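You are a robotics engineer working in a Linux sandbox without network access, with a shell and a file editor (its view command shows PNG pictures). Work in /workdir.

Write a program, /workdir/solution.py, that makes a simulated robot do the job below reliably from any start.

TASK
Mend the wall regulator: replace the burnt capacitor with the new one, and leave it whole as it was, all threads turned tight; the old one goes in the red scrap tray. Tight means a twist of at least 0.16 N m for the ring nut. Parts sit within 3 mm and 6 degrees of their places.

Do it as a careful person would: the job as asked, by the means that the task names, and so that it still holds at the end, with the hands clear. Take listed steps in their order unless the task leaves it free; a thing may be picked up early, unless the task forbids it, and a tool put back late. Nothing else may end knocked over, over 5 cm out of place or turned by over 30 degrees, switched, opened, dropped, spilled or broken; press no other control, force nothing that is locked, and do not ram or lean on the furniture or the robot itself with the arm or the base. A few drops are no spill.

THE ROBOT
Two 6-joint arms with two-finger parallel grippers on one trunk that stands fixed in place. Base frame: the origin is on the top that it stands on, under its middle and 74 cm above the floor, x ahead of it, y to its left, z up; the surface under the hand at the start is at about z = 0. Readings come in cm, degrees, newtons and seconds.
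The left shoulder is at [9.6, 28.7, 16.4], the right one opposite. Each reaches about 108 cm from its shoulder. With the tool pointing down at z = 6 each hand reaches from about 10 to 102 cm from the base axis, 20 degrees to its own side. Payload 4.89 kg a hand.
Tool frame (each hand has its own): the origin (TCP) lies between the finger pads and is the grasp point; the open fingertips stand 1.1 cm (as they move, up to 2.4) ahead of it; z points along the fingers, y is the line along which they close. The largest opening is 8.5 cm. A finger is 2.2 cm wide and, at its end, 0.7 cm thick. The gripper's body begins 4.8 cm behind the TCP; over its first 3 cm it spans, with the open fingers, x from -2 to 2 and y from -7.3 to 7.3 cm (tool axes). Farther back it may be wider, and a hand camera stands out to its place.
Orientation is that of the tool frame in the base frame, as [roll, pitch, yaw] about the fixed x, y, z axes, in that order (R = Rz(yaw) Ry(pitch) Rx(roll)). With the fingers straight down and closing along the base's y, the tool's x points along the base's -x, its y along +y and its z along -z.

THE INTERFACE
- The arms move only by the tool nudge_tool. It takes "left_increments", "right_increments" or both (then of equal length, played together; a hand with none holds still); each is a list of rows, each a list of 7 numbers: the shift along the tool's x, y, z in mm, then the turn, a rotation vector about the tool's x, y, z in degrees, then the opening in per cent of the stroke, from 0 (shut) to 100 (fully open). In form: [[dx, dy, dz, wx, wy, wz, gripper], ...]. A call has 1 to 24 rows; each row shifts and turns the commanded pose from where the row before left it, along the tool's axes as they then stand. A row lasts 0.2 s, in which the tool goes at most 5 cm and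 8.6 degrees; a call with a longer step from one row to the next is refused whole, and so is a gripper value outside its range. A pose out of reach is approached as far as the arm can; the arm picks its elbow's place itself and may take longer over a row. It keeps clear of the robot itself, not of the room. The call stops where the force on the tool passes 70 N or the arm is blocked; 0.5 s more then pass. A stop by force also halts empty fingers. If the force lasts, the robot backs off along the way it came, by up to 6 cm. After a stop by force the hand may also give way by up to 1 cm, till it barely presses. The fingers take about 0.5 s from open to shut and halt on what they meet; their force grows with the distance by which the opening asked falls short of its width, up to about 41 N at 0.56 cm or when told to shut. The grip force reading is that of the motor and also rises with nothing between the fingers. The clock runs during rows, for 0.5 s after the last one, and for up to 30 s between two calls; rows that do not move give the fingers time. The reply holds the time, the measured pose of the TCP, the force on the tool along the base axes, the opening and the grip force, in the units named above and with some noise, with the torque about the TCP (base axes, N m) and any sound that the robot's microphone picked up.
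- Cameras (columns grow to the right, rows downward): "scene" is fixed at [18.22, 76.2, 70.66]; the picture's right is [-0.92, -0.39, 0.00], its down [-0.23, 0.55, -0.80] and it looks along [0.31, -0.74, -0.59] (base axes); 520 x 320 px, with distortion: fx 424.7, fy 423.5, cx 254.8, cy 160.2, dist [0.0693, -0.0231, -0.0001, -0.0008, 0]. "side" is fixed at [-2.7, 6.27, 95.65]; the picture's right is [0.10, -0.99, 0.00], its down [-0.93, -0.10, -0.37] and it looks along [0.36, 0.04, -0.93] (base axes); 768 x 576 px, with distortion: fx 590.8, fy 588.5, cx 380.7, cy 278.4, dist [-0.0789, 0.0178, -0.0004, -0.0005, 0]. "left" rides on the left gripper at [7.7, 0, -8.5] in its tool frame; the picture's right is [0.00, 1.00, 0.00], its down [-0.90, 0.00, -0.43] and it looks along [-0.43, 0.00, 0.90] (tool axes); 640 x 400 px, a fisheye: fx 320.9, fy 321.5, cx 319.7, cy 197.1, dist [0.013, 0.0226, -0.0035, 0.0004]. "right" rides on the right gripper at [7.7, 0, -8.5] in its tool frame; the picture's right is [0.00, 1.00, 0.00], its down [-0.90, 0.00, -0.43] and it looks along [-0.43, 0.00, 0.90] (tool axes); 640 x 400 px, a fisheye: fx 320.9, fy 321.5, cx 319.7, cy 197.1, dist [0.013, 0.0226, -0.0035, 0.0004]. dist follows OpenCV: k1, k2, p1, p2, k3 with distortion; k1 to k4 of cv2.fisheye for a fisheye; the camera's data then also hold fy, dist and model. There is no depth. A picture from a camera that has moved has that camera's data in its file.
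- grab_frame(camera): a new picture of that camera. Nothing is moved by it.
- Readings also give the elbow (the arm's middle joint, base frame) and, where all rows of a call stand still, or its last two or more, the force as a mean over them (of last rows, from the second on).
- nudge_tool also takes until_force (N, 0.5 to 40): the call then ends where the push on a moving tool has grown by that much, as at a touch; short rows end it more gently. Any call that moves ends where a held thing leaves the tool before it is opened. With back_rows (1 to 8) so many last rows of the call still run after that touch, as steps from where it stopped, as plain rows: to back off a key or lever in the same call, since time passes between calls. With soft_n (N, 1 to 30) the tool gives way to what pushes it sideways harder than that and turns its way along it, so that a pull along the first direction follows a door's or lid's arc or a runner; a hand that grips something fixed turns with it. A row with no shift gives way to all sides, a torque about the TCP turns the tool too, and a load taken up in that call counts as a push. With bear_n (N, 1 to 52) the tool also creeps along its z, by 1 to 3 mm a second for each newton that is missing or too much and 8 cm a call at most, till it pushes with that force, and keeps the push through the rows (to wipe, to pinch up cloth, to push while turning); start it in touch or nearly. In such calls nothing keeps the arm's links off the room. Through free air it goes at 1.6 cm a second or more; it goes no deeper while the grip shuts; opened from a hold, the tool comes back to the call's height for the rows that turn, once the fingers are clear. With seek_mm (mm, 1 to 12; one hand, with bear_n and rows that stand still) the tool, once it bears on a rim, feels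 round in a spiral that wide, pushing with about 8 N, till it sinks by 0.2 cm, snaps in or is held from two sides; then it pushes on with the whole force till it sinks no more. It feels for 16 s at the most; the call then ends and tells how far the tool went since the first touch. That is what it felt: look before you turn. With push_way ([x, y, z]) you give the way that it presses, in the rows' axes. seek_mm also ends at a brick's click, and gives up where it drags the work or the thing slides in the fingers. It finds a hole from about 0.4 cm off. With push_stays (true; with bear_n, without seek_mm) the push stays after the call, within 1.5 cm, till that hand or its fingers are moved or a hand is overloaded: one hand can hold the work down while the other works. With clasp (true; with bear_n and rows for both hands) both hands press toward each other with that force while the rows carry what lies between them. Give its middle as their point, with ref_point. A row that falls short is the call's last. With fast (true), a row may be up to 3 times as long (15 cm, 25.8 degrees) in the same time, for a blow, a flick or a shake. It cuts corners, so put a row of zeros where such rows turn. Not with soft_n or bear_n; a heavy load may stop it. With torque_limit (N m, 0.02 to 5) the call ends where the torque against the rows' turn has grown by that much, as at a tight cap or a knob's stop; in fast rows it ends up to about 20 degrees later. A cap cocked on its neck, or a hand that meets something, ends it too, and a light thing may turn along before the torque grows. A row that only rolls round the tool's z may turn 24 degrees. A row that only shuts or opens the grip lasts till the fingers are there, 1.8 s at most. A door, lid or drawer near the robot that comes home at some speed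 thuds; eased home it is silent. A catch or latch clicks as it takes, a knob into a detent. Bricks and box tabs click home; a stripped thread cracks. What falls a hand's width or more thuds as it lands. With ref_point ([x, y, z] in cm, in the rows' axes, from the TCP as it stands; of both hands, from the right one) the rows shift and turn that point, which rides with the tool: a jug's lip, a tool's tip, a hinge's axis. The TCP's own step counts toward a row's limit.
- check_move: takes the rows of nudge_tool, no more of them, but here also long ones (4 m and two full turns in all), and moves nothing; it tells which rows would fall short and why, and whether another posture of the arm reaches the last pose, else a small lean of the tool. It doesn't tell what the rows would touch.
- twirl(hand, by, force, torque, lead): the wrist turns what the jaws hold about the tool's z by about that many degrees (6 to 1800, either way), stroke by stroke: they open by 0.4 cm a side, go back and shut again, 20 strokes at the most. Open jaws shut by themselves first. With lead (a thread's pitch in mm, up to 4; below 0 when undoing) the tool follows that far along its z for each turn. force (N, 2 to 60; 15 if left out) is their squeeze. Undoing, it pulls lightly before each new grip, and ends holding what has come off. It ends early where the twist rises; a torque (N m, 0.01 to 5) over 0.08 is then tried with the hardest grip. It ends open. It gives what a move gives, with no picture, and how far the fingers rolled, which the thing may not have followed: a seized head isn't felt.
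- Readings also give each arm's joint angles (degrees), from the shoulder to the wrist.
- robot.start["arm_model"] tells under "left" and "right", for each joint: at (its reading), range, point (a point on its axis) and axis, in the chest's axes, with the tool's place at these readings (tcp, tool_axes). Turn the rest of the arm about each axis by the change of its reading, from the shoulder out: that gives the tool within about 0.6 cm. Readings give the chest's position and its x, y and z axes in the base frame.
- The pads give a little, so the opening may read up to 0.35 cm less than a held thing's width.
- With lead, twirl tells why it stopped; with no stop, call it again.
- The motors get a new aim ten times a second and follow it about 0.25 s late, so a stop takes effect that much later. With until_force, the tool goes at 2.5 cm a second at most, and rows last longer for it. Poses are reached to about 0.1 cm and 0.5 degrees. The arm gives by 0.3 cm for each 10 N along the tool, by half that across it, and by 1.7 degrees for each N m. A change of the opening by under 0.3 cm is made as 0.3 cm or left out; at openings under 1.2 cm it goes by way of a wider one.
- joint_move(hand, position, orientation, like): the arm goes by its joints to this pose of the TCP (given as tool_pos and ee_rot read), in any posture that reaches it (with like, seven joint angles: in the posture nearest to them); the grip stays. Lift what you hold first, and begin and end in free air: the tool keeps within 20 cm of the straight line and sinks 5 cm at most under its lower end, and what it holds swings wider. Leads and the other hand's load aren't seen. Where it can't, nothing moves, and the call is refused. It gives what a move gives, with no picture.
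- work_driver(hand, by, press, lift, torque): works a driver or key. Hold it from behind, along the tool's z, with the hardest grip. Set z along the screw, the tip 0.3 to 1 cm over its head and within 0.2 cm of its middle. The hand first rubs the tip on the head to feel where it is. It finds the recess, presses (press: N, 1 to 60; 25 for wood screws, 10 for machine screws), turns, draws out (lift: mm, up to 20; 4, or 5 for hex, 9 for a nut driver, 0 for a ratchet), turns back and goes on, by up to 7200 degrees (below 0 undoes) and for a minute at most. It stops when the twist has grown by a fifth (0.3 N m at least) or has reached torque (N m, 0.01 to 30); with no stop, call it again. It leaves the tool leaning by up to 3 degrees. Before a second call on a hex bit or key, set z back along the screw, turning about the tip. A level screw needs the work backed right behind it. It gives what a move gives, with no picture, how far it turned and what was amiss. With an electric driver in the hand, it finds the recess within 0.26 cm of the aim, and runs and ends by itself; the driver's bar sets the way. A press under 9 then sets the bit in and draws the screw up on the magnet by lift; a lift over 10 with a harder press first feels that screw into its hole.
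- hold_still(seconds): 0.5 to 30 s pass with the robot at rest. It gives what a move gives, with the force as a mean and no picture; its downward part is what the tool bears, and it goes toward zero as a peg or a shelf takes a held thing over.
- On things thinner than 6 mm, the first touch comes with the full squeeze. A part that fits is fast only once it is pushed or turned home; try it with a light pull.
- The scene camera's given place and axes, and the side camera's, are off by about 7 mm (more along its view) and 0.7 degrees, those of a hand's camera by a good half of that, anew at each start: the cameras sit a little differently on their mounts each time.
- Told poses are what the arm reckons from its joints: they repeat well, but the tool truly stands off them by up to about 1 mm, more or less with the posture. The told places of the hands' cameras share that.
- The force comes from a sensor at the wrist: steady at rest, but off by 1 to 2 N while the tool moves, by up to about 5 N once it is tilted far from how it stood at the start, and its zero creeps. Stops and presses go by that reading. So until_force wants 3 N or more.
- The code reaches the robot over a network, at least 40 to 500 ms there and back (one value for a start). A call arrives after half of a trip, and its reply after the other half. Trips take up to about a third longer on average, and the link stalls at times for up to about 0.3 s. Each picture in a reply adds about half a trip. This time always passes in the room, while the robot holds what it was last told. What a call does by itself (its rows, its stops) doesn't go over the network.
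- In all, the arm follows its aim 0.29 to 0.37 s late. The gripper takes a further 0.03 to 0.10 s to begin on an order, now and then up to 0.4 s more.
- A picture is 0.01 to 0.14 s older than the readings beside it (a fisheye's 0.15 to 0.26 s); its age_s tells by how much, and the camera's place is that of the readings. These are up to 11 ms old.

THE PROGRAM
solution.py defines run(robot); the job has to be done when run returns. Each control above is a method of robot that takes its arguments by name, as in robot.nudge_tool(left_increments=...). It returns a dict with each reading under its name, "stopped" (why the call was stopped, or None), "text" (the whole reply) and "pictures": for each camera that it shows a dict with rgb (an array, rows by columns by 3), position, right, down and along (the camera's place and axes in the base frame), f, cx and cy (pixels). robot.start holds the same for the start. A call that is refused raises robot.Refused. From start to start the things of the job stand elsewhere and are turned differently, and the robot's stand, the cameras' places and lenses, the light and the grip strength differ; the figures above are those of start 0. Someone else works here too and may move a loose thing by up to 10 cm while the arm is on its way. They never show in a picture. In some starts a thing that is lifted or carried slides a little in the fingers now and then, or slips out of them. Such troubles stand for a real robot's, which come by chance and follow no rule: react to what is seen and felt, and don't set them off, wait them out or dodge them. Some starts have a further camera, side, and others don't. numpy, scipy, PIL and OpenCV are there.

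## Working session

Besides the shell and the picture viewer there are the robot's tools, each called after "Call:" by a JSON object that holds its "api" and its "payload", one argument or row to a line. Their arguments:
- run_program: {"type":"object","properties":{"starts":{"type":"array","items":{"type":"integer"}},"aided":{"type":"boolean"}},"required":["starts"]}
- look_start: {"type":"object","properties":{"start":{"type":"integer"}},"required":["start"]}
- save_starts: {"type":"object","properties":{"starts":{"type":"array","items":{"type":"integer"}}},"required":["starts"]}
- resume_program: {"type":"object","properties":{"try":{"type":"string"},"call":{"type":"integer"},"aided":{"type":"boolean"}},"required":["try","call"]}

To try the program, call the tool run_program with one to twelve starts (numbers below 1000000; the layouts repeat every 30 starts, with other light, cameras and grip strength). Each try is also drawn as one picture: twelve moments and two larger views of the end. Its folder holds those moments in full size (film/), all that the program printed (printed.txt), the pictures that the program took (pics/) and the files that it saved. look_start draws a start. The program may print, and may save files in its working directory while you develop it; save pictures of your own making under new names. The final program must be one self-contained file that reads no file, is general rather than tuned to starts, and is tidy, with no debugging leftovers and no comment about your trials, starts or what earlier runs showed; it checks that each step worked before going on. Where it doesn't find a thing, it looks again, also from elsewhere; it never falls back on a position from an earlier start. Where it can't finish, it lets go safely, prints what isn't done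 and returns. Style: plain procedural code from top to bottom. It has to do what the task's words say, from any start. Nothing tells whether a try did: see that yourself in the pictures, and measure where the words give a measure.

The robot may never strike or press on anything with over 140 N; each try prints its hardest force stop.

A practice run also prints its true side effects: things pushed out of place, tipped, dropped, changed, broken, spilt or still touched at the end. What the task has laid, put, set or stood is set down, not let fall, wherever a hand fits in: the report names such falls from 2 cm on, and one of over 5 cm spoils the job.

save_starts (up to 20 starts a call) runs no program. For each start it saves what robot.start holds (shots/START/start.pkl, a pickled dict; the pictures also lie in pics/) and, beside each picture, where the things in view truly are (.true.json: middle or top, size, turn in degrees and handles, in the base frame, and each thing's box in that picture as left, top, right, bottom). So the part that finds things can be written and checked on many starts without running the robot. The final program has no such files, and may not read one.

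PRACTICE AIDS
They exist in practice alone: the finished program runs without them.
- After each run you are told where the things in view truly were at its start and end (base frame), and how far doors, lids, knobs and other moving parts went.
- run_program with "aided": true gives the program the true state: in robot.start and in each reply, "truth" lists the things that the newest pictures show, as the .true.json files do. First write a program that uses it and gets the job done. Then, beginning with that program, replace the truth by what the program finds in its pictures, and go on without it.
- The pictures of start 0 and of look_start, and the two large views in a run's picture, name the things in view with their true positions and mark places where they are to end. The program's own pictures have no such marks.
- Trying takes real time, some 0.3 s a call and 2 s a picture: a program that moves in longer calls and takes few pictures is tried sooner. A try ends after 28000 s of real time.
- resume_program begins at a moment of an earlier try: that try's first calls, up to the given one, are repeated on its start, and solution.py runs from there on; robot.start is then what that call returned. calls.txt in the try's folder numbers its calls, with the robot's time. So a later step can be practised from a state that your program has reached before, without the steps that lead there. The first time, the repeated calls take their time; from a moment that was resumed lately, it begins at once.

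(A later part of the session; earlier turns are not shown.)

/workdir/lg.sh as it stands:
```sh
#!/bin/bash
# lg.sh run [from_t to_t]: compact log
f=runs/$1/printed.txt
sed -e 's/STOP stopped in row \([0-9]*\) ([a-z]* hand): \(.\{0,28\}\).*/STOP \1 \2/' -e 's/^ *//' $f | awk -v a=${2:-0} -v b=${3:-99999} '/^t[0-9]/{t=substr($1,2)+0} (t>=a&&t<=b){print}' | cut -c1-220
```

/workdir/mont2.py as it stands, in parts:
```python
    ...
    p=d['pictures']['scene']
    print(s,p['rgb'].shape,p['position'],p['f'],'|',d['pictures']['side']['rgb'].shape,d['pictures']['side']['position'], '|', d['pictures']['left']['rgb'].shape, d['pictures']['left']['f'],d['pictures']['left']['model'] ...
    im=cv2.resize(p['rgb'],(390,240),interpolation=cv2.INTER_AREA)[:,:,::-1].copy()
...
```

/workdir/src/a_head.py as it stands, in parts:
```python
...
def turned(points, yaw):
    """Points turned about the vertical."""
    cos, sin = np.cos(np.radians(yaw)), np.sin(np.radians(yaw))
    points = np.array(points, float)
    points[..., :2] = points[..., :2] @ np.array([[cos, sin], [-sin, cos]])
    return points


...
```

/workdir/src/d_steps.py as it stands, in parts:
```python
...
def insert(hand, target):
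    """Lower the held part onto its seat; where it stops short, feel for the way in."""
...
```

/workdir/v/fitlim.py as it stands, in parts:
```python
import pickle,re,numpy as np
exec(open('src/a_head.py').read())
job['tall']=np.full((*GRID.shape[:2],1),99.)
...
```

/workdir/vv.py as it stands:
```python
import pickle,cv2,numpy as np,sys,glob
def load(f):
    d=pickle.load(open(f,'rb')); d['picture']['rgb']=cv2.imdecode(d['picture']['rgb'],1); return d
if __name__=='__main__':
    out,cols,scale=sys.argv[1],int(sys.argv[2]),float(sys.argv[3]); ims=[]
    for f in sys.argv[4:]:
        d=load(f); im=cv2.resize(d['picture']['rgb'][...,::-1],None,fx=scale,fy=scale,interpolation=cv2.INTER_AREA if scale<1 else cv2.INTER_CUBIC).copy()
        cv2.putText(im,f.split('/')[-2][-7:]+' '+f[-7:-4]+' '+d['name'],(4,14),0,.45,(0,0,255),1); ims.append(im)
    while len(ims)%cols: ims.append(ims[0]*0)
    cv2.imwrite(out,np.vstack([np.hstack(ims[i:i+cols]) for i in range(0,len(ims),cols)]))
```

```bash
cd /workdir && echo == 1; ./lg.sh 022_start1 470 665 | grep -E "wind|tighten_nut<run<run|^tight|regrip" | cut -c1-150 | tail -52 | awk 'NR<26 || NR>46'; echo == 29; ./lg.sh 022_start29 255 290;  ./lg.sh 022_start29 395 472; echo == 27; ./lg.sh 022_start27 398 450; for s in 12 16 27; do ./lg.sh 022_start$s | grep -B3 "tighten_nut<run<run" | tail -5; done
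```

```text
== 1
t474 r regrip_nut<tighten_nut<run n10 [16.45, -4.01, 6.33, 339.2, 0.1] F [-1.2, 0.4, 0.1] Tz 0.02 w 2.61 43.3  
t477 r wind<tighten_nut<run n7 [16.42, -4.02, 6.27, 171.0, -0.0] F [-1.6, 0.5, 0.2] Tz 0.03 w 2.61 43.0  
t481 r regrip_nut<tighten_nut<run n10 [16.46, -4.03, 6.23, 339.0, 0.1] F [-0.7, 0.9, 0.5] Tz 0.01 w 2.52 43.2  
t483 r wind<tighten_nut<run n7 [16.46, -4.03, 6.17, 171.0, -0.1] F [-2.5, 1.4, -0.2] Tz 0.04 w 2.52 42.7  
t487 r regrip_nut<tighten_nut<run n10 [16.44, -4.02, 6.24, 338.9, -0.0] F [-1.3, 0.3, -0.1] Tz 0.04 w 2.61 43.0  
t496 r wind<tighten_nut<run n42 [16.43, -4.01, 6.19, 202.2, -0.1] F [-0.3, 0.4, 0.1] Tz -0.11 w 2.61 42.7 STOP 12 the torque grew by the amoun
t498 r tighten_nut<run<run n3 [16.42, -4.02, 6.16, 200.8, -0.2] F [-1.6, 1.3, 0.5] Tz 0.08 w 2.61 43.2  
t500 r tighten_nut<run<run n3 [16.41, -4.02, 6.15, 199.0, -0.2] F [-1.1, 1.4, -0.1] Tz 0.1 w 2.61 42.1  
t502 r tighten_nut<run<run n3 [16.4, -4.02, 6.14, 196.9, -0.2] F [-1.5, 1.0, 0.2] Tz 0.18 w 2.61 42.9  
t503 r tighten_nut<run<run n3 [16.42, -4.02, 6.14, 195.0, -0.2] F [-1.1, 0.1, -0.3] Tz 0.28 w 2.61 43.3  
t505 r tighten_nut<run<run n3 [16.43, -4.02, 6.14, 193.0, -0.3] F [-1.7, 0.6, 0.4] Tz 0.25 w 2.61 42.9  
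t506 r tighten_nut<run<run n3 [16.41, -4.01, 6.13, 190.8, -0.2] F [-0.6, 0.5, 0.1] Tz 0.3 w 2.61 42.8  
t508 r tighten_nut<run<run n3 [16.41, -4.01, 6.13, 189.0, -0.2] F [-0.6, 0.3, -0.1] Tz 0.25 w 2.61 43.2  
t509 r tighten_nut<run<run n3 [16.41, -4.01, 6.12, 186.6, -0.2] F [-0.6, -0.1, 0.7] Tz 0.23 w 2.61 42.7  
t511 r tighten_nut<run<run n3 [16.42, -4.01, 6.12, 184.7, -0.2] F [-0.7, -0.1, -0.1] Tz 0.18 w 2.61 42.6  
t513 r tighten_nut<run<run n3 [16.43, -4.01, 6.15, 182.8, -0.1] F [-0.9, 1.2, -0.1] Tz 0.12 w 2.55 43.0  
t514 r tighten_nut<run<run n3 [16.43, -4.01, 6.12, 180.8, -0.1] F [-0.7, 1.0, 0.0] Tz 0.1 w 2.55 42.3  
t516 r tighten_nut<run<run n3 [16.43, -4.02, 6.12, 178.5, -0.1] F [-1.0, 1.0, 0.1] Tz -0.02 w 2.55 42.4  
t518 r tighten_nut<run<run n3 [16.43, -4.01, 6.12, 176.9, -0.1] F [-1.5, 0.9, 0.3] Tz 0.08 w 2.52 42.5  
t519 r tighten_nut<run<run n3 [16.43, -4.02, 6.15, 174.9, -0.0] F [-0.9, 0.3, -0.4] Tz 0.21 w 2.52 43.0  
tighten the ring nut: the nut takes a twist of only 0.17 N m
t561 r wind<tighten_nut<run n42 [16.44, -4.06, 6.32, 332.4, -0.0] F [-1.5, 0.1, 0.9] Tz -0.1 w 2.61 42.8 STOP 3 the torque grew by the amoun
t563 r tighten_nut<run<run n3 [16.42, -4.06, 6.31, 330.6, -0.0] F [0.0, 1.7, -0.6] Tz 0.02 w 2.61 42.7  
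t565 r tighten_nut<run<run n3 [16.42, -4.07, 6.31, 328.5, 0.0] F [-1.2, -0.3, 0.0] Tz -0.03 w 2.61 43.0  
t566 r tighten_nut<run<run n3 [16.42, -4.06, 6.31, 326.5, 0.1] F [-0.6, 1.6, -0.3] Tz 0.03 w 2.61 42.9  
t639 r tighten_nut<run<run n3 [16.39, -4.11, 6.32, 320.9, -0.4] F [-1.2, 0.2, 0.0] Tz 0.09 w 2.52 42.9  
t641 r tighten_nut<run<run n3 [16.43, -4.11, 6.32, 318.9, -0.3] F [-3.0, -0.1, -0.2] Tz 0.21 w 2.52 42.4  
t642 r tighten_nut<run<run n3 [16.39, -4.12, 6.31, 316.7, -0.3] F [-3.1, -0.2, 0.9] Tz 0.15 w 2.52 42.9  
t644 r tighten_nut<run<run n3 [16.38, -4.12, 6.31, 314.9, -0.2] F [-2.0, -0.2, 0.1] Tz 0.15 w 2.52 43.0  
t645 r tighten_nut<run<run n3 [16.39, -4.12, 6.31, 312.8, -0.2] F [-1.6, 0.4, -0.1] Tz 0.28 w 2.52 43.0  
t647 r tighten_nut<run<run n3 [16.42, -4.13, 6.3, 310.9, -0.1] F [-3.3, 0.0, 0.7] Tz 0.31 w 2.52 43.1  
== 29
t255 r set_jaws<let_go<set_down n1 [13.14, -13.9, 3.95, 365.1, -0.0] F [0.0, 0.1, 0.6] Tz 0.01 w 4.55 0.1  
t257 r glide<let_go<set_down n4 [13.11, -13.93, 10.53, 365.1, 0.2] F [0.1, 0.6, -0.1] Tz -0.02 w 4.55 0.1  
t259 r glide<view_from<look n3 [10.63, -14.1, 10.48, 365.1, 0.1] F [0.3, 0.1, 0.2] Tz 0.0 w 8.53 0.0  
seen 12 burnt capacitor [ 13.2 -13.9   0.4   5. ] 0
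done: put the burnt capacitor in the tray
t264 r glide<view_from<look n15 [27.14, 1.25, 10.44, 276.8, -0.1] F [0.5, 0.1, 0.1] Tz 0.0 w 8.53 0.0  
seen 13 regulator [ 27.5  -1.2   0.  -84. ] 0
t268 r glide<view_from<look n8 [31.72, 14.26, 10.47, 310.0, -0.1] F [0.3, 0.5, 0.1] Tz -0.01 w 8.53 0.1  
seen 14 new capacitor [33.3 12.3  0.  40. ] 0
t271 r glide<travel<close_on n2 [33.28, 12.29, 10.43, 310.0, -0.1] F [0.2, 0.4, -0.1] Tz -0.01 w 3.57 0.0  
t275 r feel_down<close_on<take n7 [33.31, 12.29, 3.56, 310.0, -0.2] F [0.3, 0.0, -0.1] Tz 0.01 w 3.57 0.2  
t276 r set_jaws<close_on<take n1 [33.31, 12.29, 3.57, 310.0, -0.2] F [0.2, -0.1, 0.3] Tz 0.02 w 1.59 47.0  
t278 r glide<carry<insert n1 [33.29, 12.29, 4.48, 310.0, -0.2] F [0.0, 0.1, -0.6] Tz -0.02 w 1.59 46.9  
t280 r glide<carry<insert n18 [32.14, 10.05, 4.58, 285.4, 0.1] F [0.1, 1.7, 3.1] Tz 0.0 w 0.0 37.6 STOP 4 the held thing left the tool
seat the new capacitor: the new capacitor slipped out of the right hand
t281 r set_jaws<let_go<recover n1 [32.14, 10.03, 4.61, 285.4, -0.0] F [-0.1, 0.4, 1.5] Tz -0.01 w 1.59 0.2  
t283 r glide<let_go<recover n3 [32.11, 10.0, 10.48, 285.4, -0.0] F [0.2, 0.1, -0.4] Tz -0.02 w 1.59 0.1  
t286 r glide<view_from<look n6 [27.18, 1.3, 10.46, 275.9, -0.1] F [0.4, 0.4, 0.3] Tz 0.0 w 8.53 0.1  
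seen 15 regulator [ 27.5  -1.2   0.  -84. ] 0
t290 r glide<view_from<look n6 [31.51, 12.46, 10.51, 285.4, 0.0] F [0.1, -0.1, -0.4] Tz 0.0 w 8.53 0.2  
seen 16 new capacitor [33.4 11.2  0.  27. ] 0
t395 r glide<view_from<look n6 [34.59, -8.59, 10.49, 277.4, 0.0] F [-0.3, 0.4, 0.0] Tz 0.0 w 8.53 0.1  
seen 21 nut [ 35. -11.   0. -60.] 0
t397 r glide<travel<close_on n2 [34.94, -10.96, 10.49, 270.2, 0.1] F [0.2, 0.0, 0.1] Tz 0.01 w 4.64 0.0  
t402 r feel_down<close_on<take n8 [34.99, -11.03, 2.67, 270.2, -0.0] F [0.6, -0.2, 0.2] Tz 0.01 w 4.64 0.1  
t403 r set_jaws<close_on<take n1 [34.99, -11.03, 2.67, 270.2, -0.0] F [0.6, -0.3, 0.3] Tz 0.0 w 2.61 46.8  
t405 r glide<carry<insert n1 [34.99, -11.12, 3.66, 270.2, -0.0] F [0.2, 0.1, -1.0] Tz -0.01 w 2.61 47.3  
t408 r glide<carry<insert n14 [31.88, -7.77, 9.06, 309.0, -0.2] F [0.8, -0.3, -0.1] Tz 0.0 w 0.0 34.7 STOP 8 the held thing left the tool
tighten the ring nut: the nut slipped out of the right hand
t409 r set_jaws<let_go<recover n1 [31.88, -7.76, 9.06, 309.0, -0.2] F [0.6, -0.2, -0.1] Tz 0.01 w 1.59 0.1  
t410 r glide<let_go<recover n1 [31.89, -7.75, 10.55, 309.0, -0.2] F [0.0, 0.2, -0.3] Tz -0.01 w 1.59 0.0  
t412 l set_jaws<let_go<recover n1 [27.25, 2.33, 2.77, 95.92, 38.2] F [-2.2, -2.2, -2.1] Tz 0.22 w 7.48 0.0  
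t414 l glide<let_go<recover n4 [27.32, 2.28, 10.61, 95.92, 38.2] F [-1.8, -2.1, -2.4] Tz 0.15 w 7.48 0.1  
t418 l glide<rest<make_way_for n12 [45.99, 28.64, 45.95, 179.8, 0.1] F [0.0, -0.3, 0.2] Tz 0.0 w 7.48 0.1  
t421 r glide<view_from<look n7 [27.34, 1.28, 10.5, 276.0, 0.0] F [0.5, -0.2, 0.1] Tz 0.0 w 8.53 0.0  
seen 22 regulator [ 27.6  -1.2   0.  -84. ] 0
t425 r glide<rest<make_way_for n12 [45.96, -28.54, 46.02, 180.3, 0.2] F [0.2, 0.2, 0.0] Tz -0.01 w 8.53 0.0  
t428 l glide<travel<close_on n12 [27.24, 2.37, 10.56, 96.12, 37.7] F [-2.1, -1.6, -1.7] Tz 0.21 w 7.45 0.1  
t433 l feel_down<close_on<steady n8 [27.29, 2.36, 2.69, 96.08, 38.2] F [-2.2, -2.7, -1.9] Tz 0.23 w 7.45 0.1  
t435 l set_jaws<close_on<steady n1 [27.29, 2.37, 2.71, 96.08, 38.2] F [-2.2, -2.6, -1.7] Tz 0.22 w 5.89 46.5  
t439 r glide<view_from<look n14 [27.36, 1.32, 10.57, 276.1, 0.1] F [0.6, -0.6, 0.4] Tz 0.0 w 8.53 0.0  
seen 23 regulator [ 27.7  -1.3   0.  -84. ] 0
t443 r glide<view_from<look n4 [31.24, -5.35, 10.52, 285.1, -0.2] F [-0.1, 0.4, -0.2] Tz -0.01 w 8.53 0.0  
seen 24 nut [ 30.4 -10.3   0.  -91. ] 180
t446 r glide<travel<close_on n6 [30.41, -10.28, 10.52, 239.1, -0.2] F [0.7, 0.6, 0.4] Tz 0.0 w 4.64 0.1  
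t450 r feel_down<close_on<take n8 [30.41, -10.3, 2.69, 239.2, -0.3] F [0.3, 0.3, 0.3] Tz 0.02 w 4.64 0.1  
t452 r set_jaws<close_on<take n1 [30.41, -10.3, 2.69, 239.2, -0.3] F [0.5, 0.3, 0.4] Tz 0.01 w 2.61 46.6  
t456 r glide<carry<insert n5 [30.38, -10.3, 9.08, 239.2, -0.2] F [-0.1, 0.2, -0.9] Tz -0.02 w 2.61 46.7  
t461 r glide<carry<insert n16 [27.96, -3.53, 9.03, 359.8, 0.0] F [0.3, -0.2, -0.2] Tz 0.0 w 2.55 45.9  
t464 r feel_down<insert<tighten_nut n12 [27.98, -3.49, 6.69, 359.8, -0.0] F [0.2, 0.2, 0.2] Tz 0.01 w 2.55 45.6  
t467 r wind<tighten_nut<run n7 [27.96, -3.5, 6.59, 192.2, -0.0] F [-0.1, 0.5, 0.2] Tz 0.01 w 2.55 45.8  
t471 r regrip_nut<tighten_nut<run n10 [27.96, -3.49, 6.98, 359.8, 0.1] F [0.4, 0.4, 1.5] Tz 0.01 w 0.61 45.0  
tighten the ring nut: the fingers lost the nut
t472 r set_jaws<let_go<recover n1 [27.96, -3.49, 6.98, 359.7, 0.1] F [0.4, 0.3, -0.1] Tz -0.01 w 2.2 0.0  
== 27
t400 r glide<view_from<look n6 [34.13, 3.42, 10.49, 255.2, -0.0] F [-0.4, -0.3, -0.2] Tz 0.0 w 8.52 0.0  
seen 20 nut [ 33.6   1.    0.  -82. ] 0
t402 r glide<travel<close_on n2 [33.61, 0.97, 10.46, 247.8, -0.0] F [0.4, -0.3, 0.0] Tz 0.0 w 4.63 0.0  
t406 r feel_down<close_on<take n8 [33.64, 0.98, 2.62, 247.9, -0.1] F [0.0, -0.4, -0.2] Tz 0.01 w 4.63 0.0  
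t407 r set_jaws<close_on<take n1 [33.63, 0.98, 2.62, 247.9, -0.1] F [-0.1, -0.4, 0.0] Tz 0.02 w 0.0 39.4  
tighten the ring nut: the fingers did not close on the nut
t408 r set_jaws<let_go<recover n1 [33.63, 0.98, 2.62, 247.9, -0.1] F [-0.1, -0.4, 0.0] Tz 0.01 w 1.6 0.0  
t410 r glide<let_go<recover n4 [33.64, 0.97, 10.51, 247.9, -0.0] F [0.4, -0.6, 0.0] Tz -0.02 w 1.6 0.0  
t412 l set_jaws<let_go<recover n1 [27.19, 10.46, 2.77, 75.92, 38.1] F [-0.1, 0.6, 1.7] Tz 0.01 w 7.44 0.0  
t414 l glide<let_go<recover n4 [27.23, 10.49, 10.5, 75.98, 38.0] F [0.7, 0.5, 1.8] Tz -0.06 w 7.44 0.1  
t417 l glide<rest<make_way_for n14 [46.03, 28.67, 45.89, 179.9, -0.0] F [0.5, -0.4, 1.6] Tz -0.01 w 7.44 0.1  
t420 r glide<view_from<look n6 [26.91, 9.31, 10.46, 256.0, -0.3] F [-0.2, -0.1, -0.2] Tz 0.0 w 8.52 0.0  
seen 21 regulator [  26.3    6.9    0.  -104. ] 0
t424 r glide<rest<make_way_for n14 [45.95, -28.57, 45.99, 180.0, 0.2] F [0.3, -0.7, -0.3] Tz -0.02 w 8.52 0.1  
t428 l glide<travel<close_on n14 [27.2, 10.39, 10.45, 75.8, 37.9] F [0.1, 0.4, 2.2] Tz 0.01 w 7.44 0.1  
t432 l feel_down<close_on<steady n8 [27.22, 10.36, 2.72, 75.94, 37.9] F [0.1, 1.0, 1.5] Tz 0.02 w 7.44 0.0  
t434 l set_jaws<close_on<steady n1 [27.24, 10.37, 2.75, 76.0, 38.0] F [-0.4, 1.7, 6.3] Tz -0.01 w 5.88 47.9  
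t438 r glide<view_from<look n15 [26.88, 9.27, 10.56, 256.2, -0.2] F [0.2, -0.2, -0.1] Tz 0.0 w 8.52 0.0  
seen 22 regulator [  26.3    6.9    0.  -104. ] 0
t441 r glide<view_from<look n5 [34.5, 3.31, 10.5, 247.9, 0.1] F [0.3, 0.0, -0.1] Tz 0.0 w 8.52 0.1  
seen 23 nut [ 28.8  -5.9   0.  -88. ] 0
t444 r glide<view_from<look n4 [29.76, -3.61, 10.5, 247.9, 0.1] F [0.1, 0.3, 0.0] Tz -0.02 w 8.52 0.0  
seen 24 nut [ 28.8  -5.9   0.  -88. ] 0
t448 r glide<travel<close_on n11 [28.8, -5.92, 10.47, 332.3, -0.0] F [0.3, -0.4, -0.2] Tz 0.0 w 4.6 0.1  
t481 r tighten_nut<run<run n3 [29.02, -0.13, 6.17, 202.0, 0.2] F [-0.8, -0.5, 0.6] Tz 0.15 w 2.53 40.0  
t482 r tighten_nut<run<run n3 [29.02, -0.13, 6.16, 199.7, 0.2] F [0.3, -1.0, 0.8] Tz 0.24 w 2.53 39.5  
t484 r tighten_nut<run<run n3 [29.02, -0.13, 6.16, 197.9, 0.2] F [-0.4, 0.0, 0.9] Tz 0.13 w 2.53 40.0  
t485 r tighten_nut<run<run n3 [29.01, -0.13, 6.16, 195.8, 0.3] F [-0.7, 0.1, 1.5] Tz 0.22 w 2.53 40.2  
t486 r tighten_nut<run<run n3 [29.01, -0.13, 6.16, 194.1, 0.3] F [0.4, -0.9, 0.1] Tz 0.34 w 2.53 39.9  
t478 r tighten_nut<run<run n3 [28.38, 12.42, 6.14, 194.3, 0.2] F [-0.3, -0.3, 0.2] Tz 0.19 w 2.52 39.9  
t479 r tighten_nut<run<run n3 [28.37, 12.42, 6.14, 192.4, 0.2] F [-0.3, -0.1, 0.6] Tz 0.11 w 2.52 39.5  
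t480 r tighten_nut<run<run n3 [28.36, 12.42, 6.13, 190.2, 0.2] F [0.2, 0.0, 0.5] Tz 0.15 w 2.52 39.7  
t482 r tighten_nut<run<run n3 [28.35, 12.42, 6.13, 188.2, 0.3] F [-0.1, -1.0, 0.4] Tz 0.26 w 2.52 39.9  
t484 r tighten_nut<run<run n3 [28.34, 12.42, 6.13, 186.3, 0.3] F [0.9, -0.7, 0.1] Tz 0.39 w 2.52 39.8  
t538 r regrip_nut<tighten_nut<run n10 [25.8, 4.78, 6.24, 340.0, 0.2] F [-0.2, -1.0, 0.3] Tz 0.0 w 2.59 48.8  
t547 r wind<tighten_nut<run n42 [25.8, 4.76, 6.19, 200.3, -0.0] F [0.1, -0.3, -0.1] Tz -0.16 w 2.59 48.5 STOP 13 the torque grew by the amoun
t548 r tighten_nut<run<run n3 [25.74, 4.77, 6.21, 199.0, -0.1] F [0.5, -0.9, -0.2] Tz 0.22 w 2.59 48.7  
t550 r tighten_nut<run<run n3 [25.73, 4.77, 6.21, 197.1, -0.1] F [-0.7, 0.0, 0.3] Tz 0.04 w 2.59 48.6  
t551 r tighten_nut<run<run n3 [25.73, 4.77, 6.2, 195.4, -0.1] F [0.5, -0.4, 0.1] Tz 0.31 w 2.59 48.9  
```

```bash
cd /workdir && python3 - <<'EOF'
from vv import *
exec(open('src/a_head.py').read())
def proj(p,X):
    d=np.asarray(X,float)-p['position']; x,y,z=d@p['right'],d@p['down'],d@p['along']
    r=np.hypot(x,y); th=np.arctan2(r,z); k=p['dist']; td=th*(1+k[0]*th**2+k[1]*th**4+k[2]*th**6+k[3]*th**8)
    return p['cx']+p['f']*td*x/r,p['cy']+p['fy']*td*y/r
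ims=[]
for f in sorted(glob.glob('runs/02[02]_start*/view*.pkl')):
    d=load(f)
    if d['name']=='nut':
        t=d['truth']['ring nut']; u,v=map(int,proj(d['picture'],t['centre']))
        im=d['picture']['rgb'][max(v-40,0):v+40,max(u-40,0):u+40,::-1]
        if im.shape[:2]!=(80,80): continue
        im=cv2.resize(im,(320,320),interpolation=cv2.INTER_CUBIC); cv2.putText(im,f[5:]+f" tilt {t['tilt']}",(2,12),0,.42,(0,0,255),1); ims.append(im)
while len(ims)%4: ims.append(ims[0]*0)
cv2.imwrite('v/a.png',np.vstack([np.hstack(ims[i:i+4]) for i in range(0,len(ims),4)]))
EOF
python3 vv.py v/b.png 3 0.8 runs/022_start{12,16,1,27,29}/view0{01,02,05}.pkl
```

```text
(no output)
```

View /workdir/v/a.png

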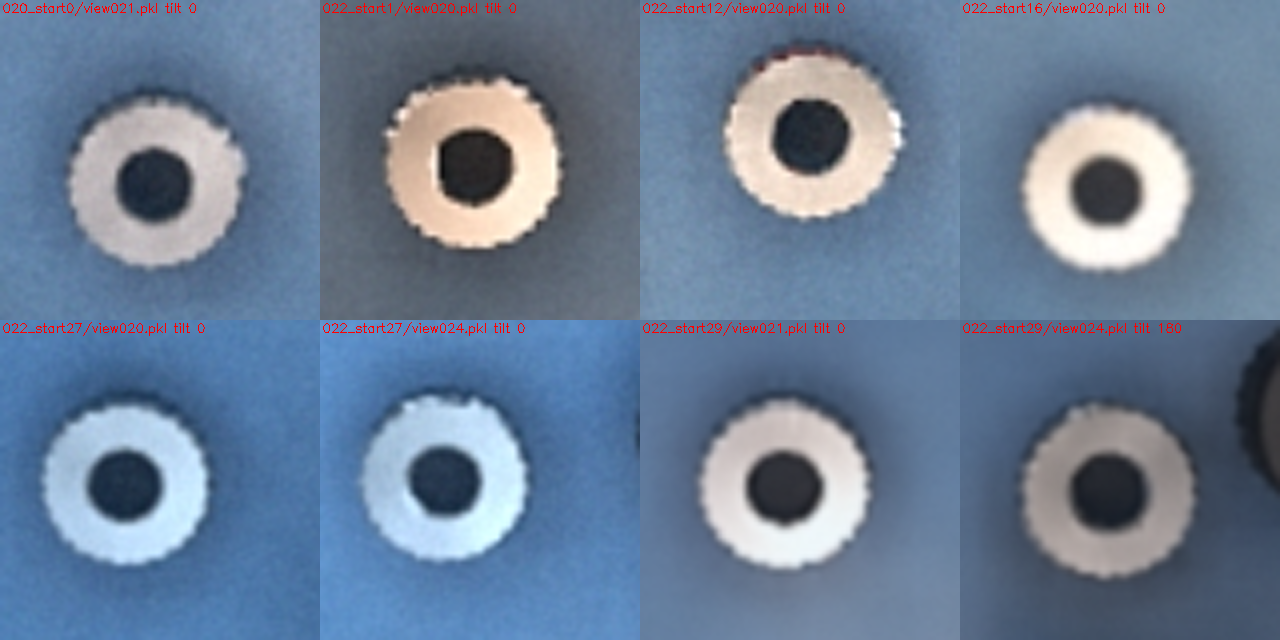

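View /workdir/v/b.png

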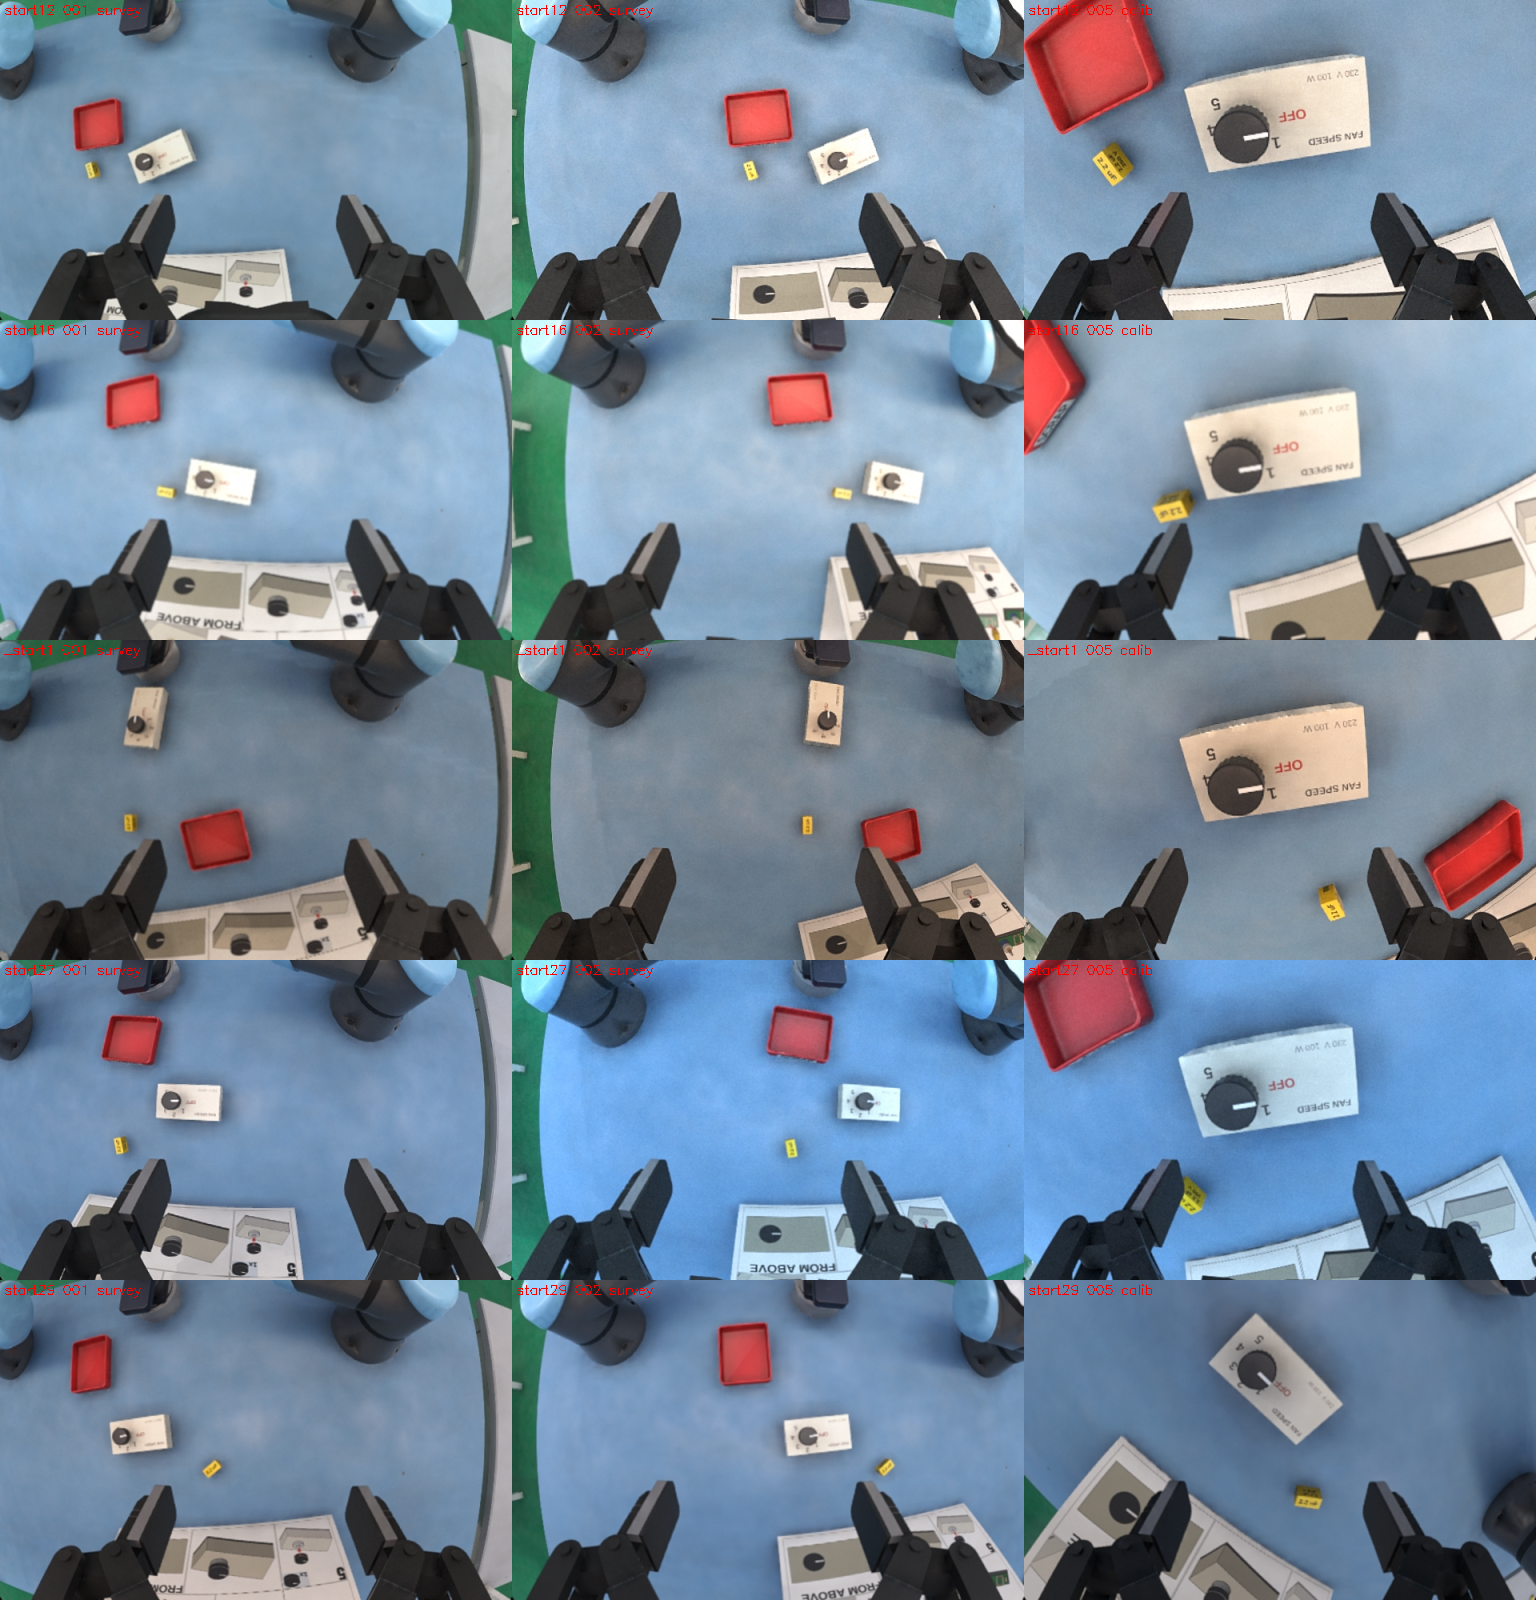

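```bash
cd /workdir && cat > v/feat.py <<'EOF'
import sys; sys.path.insert(0,'.')
from vv import *
exec(open('src/a_head.py').read())
def proj(p,X):
    d=np.asarray(X,float)-p['position']; x,y,z=d@p['right'],d@p['down'],d@p['along']
    r=np.hypot(x,y); th=np.arctan2(r,z); k=p['dist']; td=th*(1+k[0]*th**2+k[1]*th**4+k[2]*th**6+k[3]*th**8)
    return p['cx']+p['f']*td*x/r,p['cy']+p['fy']*td*y/r
def bench(rgb):
    s=rgb[::4,::4].reshape(-1,3)
    s=s[s[:,2]>np.percentile(s[:,2],30)]
    blue=s[:,2]/(s[:,0]+8)
    return np.median(s[blue>np.percentile(blue,40)],0)
first=True
for run in sorted(glob.glob('runs/02[02]_start*')):
    R={}
    for f in sorted(glob.glob(run+'/view*.pkl')):
        d=load(f); p=d['picture']; rgb=cv2.GaussianBlur(p['rgb'].astype('f4'),(0,0),1); b=bench(rgb)
        if first: print({k:v for k,v in p.items() if k!='rgb'}); print(d['truth']); first=False
        R.setdefault('bench',[]).append(b)
        for n,off in (('regulator cover',(-3.5,0)),('speed knob',(.6,0)),('ring nut',(.95,0)),('new capacitor',(.6,0)),('red scrap tray',(3,2))):
            t=d['truth'].get(n)
            if not t: continue
            if n=='ring nut' and 'nut' in d['fitted'] or n=='new capacitor' and n in d['fitted']: continue
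            c=np.array(t.get('centre') or t['top'],float); c[2]=t['foot_top_z'][1] if 'foot_top_z' in t else .4
            c[:2]+=turned(off,t['yaw']); u,v=proj(p,c)
            if 30<u<610 and 10<v<240: R.setdefault(n,[]).append(rgb[int(v),int(u)]/b)
    print(run)
    for n,v in R.items(): v=np.array(v); print('  ',n.ljust(16),len(v),np.percentile(v,10,0).round(2),np.median(v,0).round(2),np.percentile(v,90,0).round(2))
EOF
python3 v/feat.py
```

```text
{'position': array([27.63, 19.97, 46.04]), 'right': array([ 2.7e-03,  1.0e+00, -2.0e-04]), 'down': array([ 1.    , -0.0027,  0.0066]), 'along': array([ 6.6e-03, -2.0e-04, -1.0e+00]), 'f': 320.9, 'cx': 319.7, 'cy': 197.1, 'fy': 321.5, 'dist': array([ 0.013 ,  0.0226, -0.0035,  0.0004]), 'model': 'fisheye', 'age_s': 0.194}
{'regulator base': {'name': 'regulator base', 'centre': [27.1, 13.0, 2.8], 'size': [11.1, 5.9, 5.6], 'yaw': -134.0, 'tilt': 0, 'foot_top_z': [0.0, 5.6]}, 'new capacitor': {'name': 'new capacitor', 'centre': [30.3, -0.6, 1.1], 'size': [1.6, 3.0, 2.2], 'yaw': -117.0, 'tilt': 0, 'foot_top_z': [0.0, 2.2]}, 'regulator cover': {'name': 'regulator cover', 'centre': [27.1, 13.0, 1.9], 'size': [11.1, 5.9, 3.1], 'yaw': -134.0, 'tilt': 0, 'foot_top_z': [0.4, 3.5]}, 'ring nut': {'name': 'ring nut', 'centre': [25.5, 11.4, 3.9], 'size': [2.6, 2.6, 0.9], 'yaw': -134.0, 'tilt': 0, 'foot_top_z': [3.5, 4.4]}, 'speed knob': {'name': 'speed knob', 'centre': [25.5, 11.4, 5.4], 'size': [3.0, 3.0, 1.6], 'yaw': -134.0, 'tilt': 0, 'foot_top_z': [4.6, 6.2]}, 'red scrap tray': {'name': 'red scrap tray', 'top': [26.0, -12.0, 0.4], 'size': [10.0, 8.0], 'yaw': -90.0}, 'regulator leaflet': {'name': 'regulator leaflet', 'centre': [53.6, 6.1, 13.3], 'size': [42.0, 19.3, 26.5], 'yaw': -98.0, 'tilt': 0, 'foot_top_z': [0.0, 26.5]}}
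runs/020_start0
   bench            24 [111.18 142.08 174.24] [121.53 154.48 189.88] [130.29 164.84 202.92]
   regulator cover  16 [1.48 1.17 0.96] [1.79 1.39 1.11] [1.88 1.51 1.21]
   speed knob       13 [0.59 0.45 0.38] [0.72 0.54 0.45] [0.82 0.61 0.5 ]
   new capacitor    10 [1.11 0.79 0.3 ] [1.84 1.32 0.55] [2.03 1.4  0.68]
   red scrap tray   6 [1.32 0.38 0.32] [1.55 0.48 0.4 ] [1.68 0.56 0.46]
   ring nut         3 [0.59 0.59 0.59] [0.6  0.62 0.63] [1.37 1.08 0.91]
runs/020_start12
   bench            10 [128.52 157.62 183.36] [139.78 170.85 198.72] [144.3  175.67 203.91]
   regulator cover  10 [1.71 1.34 1.08] [1.78 1.39 1.14] [1.88 1.49 1.23]
   speed knob       7 [0.5  0.38 0.33] [0.55 0.42 0.36] [0.76 0.56 0.45]
   new capacitor    4 [1.36 1.1  0.56] [1.67 1.26 0.72] [1.8  1.36 0.78]
   red scrap tray   7 [1.49 0.44 0.37] [1.51 0.45 0.38] [1.73 0.5  0.41]
runs/022_start1
   bench            28 [109.06 124.6  137.91] [117.5  134.26 147.57] [125.28 143.77 158.07]
   regulator cover  24 [1.27 0.98 0.79] [1.81 1.38 1.09] [2.13 1.64 1.25]
   speed knob       13 [0.42 0.32 0.28] [0.53 0.4  0.34] [0.83 0.6  0.49]
   new capacitor    9 [1.79 1.2  0.36] [2.1  1.52 0.48] [2.26 1.59 0.55]
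   red scrap tray   6 [1.29 0.35 0.29] [1.58 0.43 0.35] [1.71 0.46 0.38]
   ring nut         2 [1.34 1.06 0.91] [1.62 1.24 1.02] [1.9  1.41 1.12]
runs/022_start12
   bench            24 [121.58 153.32 179.37] [135.94 165.95 193.11] [143.64 175.25 203.55]
   regulator cover  19 [1.62 1.31 1.05] [1.8  1.41 1.12] [1.9  1.54 1.25]
   speed knob       15 [0.49 0.38 0.33] [0.58 0.45 0.38] [0.79 0.59 0.48]
   new capacitor    7 [1.12 0.98 0.48] [1.57 1.18 0.62] [1.81 1.36 0.83]
   red scrap tray   7 [1.54 0.47 0.38] [1.65 0.48 0.39] [1.75 0.54 0.44]
   ring nut         7 [1.69 1.32 1.11] [1.86 1.47 1.25] [1.89 1.51 1.28]
runs/022_start16
   bench            24 [125.13 153.27 176.84] [140.85 170.74 195.77] [151.63 183.52 210.76]
   regulator cover  17 [1.53 1.22 0.98] [1.74 1.36 1.09] [1.77 1.4  1.16]
   speed knob       14 [0.54 0.41 0.35] [0.61 0.46 0.38] [0.84 0.63 0.51]
   new capacitor    6 [1.06 0.79 0.37] [1.31 1.01 0.51] [1.66 1.25 0.71]
   red scrap tray   7 [1.39 0.44 0.36] [1.67 0.5  0.41] [1.71 0.62 0.49]
   ring nut         10 [1.01 0.89 0.83] [1.04 0.93 0.87] [1.34 1.07 0.97]
runs/022_start27
   bench            28 [ 87.93 139.94 188.56] [ 94.83 148.97 207.88] [101.15 157.86 218.72]
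   regulator cover  22 [1.67 1.23 0.96] [2.03 1.5  1.17] [2.18 1.57 1.2 ]
   speed knob       13 [0.53 0.42 0.36] [0.6  0.46 0.39] [0.83 0.61 0.5 ]
   new capacitor    6 [0.85 0.74 0.2 ] [1.2  0.81 0.64] [1.81 1.3  0.76]
   red scrap tray   9 [1.54 0.43 0.37] [1.69 0.46 0.4 ] [1.71 0.51 0.43]
   ring nut         9 [1.44 1.12 0.97] [1.72 1.33 1.14] [1.99 1.51 1.26]
runs/022_start29
   bench            28 [ 95.18 123.4  154.89] [101.75 132.72 165.52] [110.65 142.4  178.37]
   regulator cover  19 [1.3  1.03 0.84] [1.83 1.38 1.08] [2.2  1.65 1.28]
   speed knob       10 [0.48 0.38 0.33] [0.6  0.46 0.39] [0.77 0.57 0.48]
   new capacitor    6 [1.93 1.25 0.29] [2.04 1.35 0.33] [2.13 1.44 0.57]
   red scrap tray   9 [1.61 0.35 0.31] [1.72 0.39 0.34] [1.82 0.53 0.43]
   ring nut         3 [1.53 1.18 0.98] [1.68 1.24 0.98] [1.95 1.42 1.12]
```

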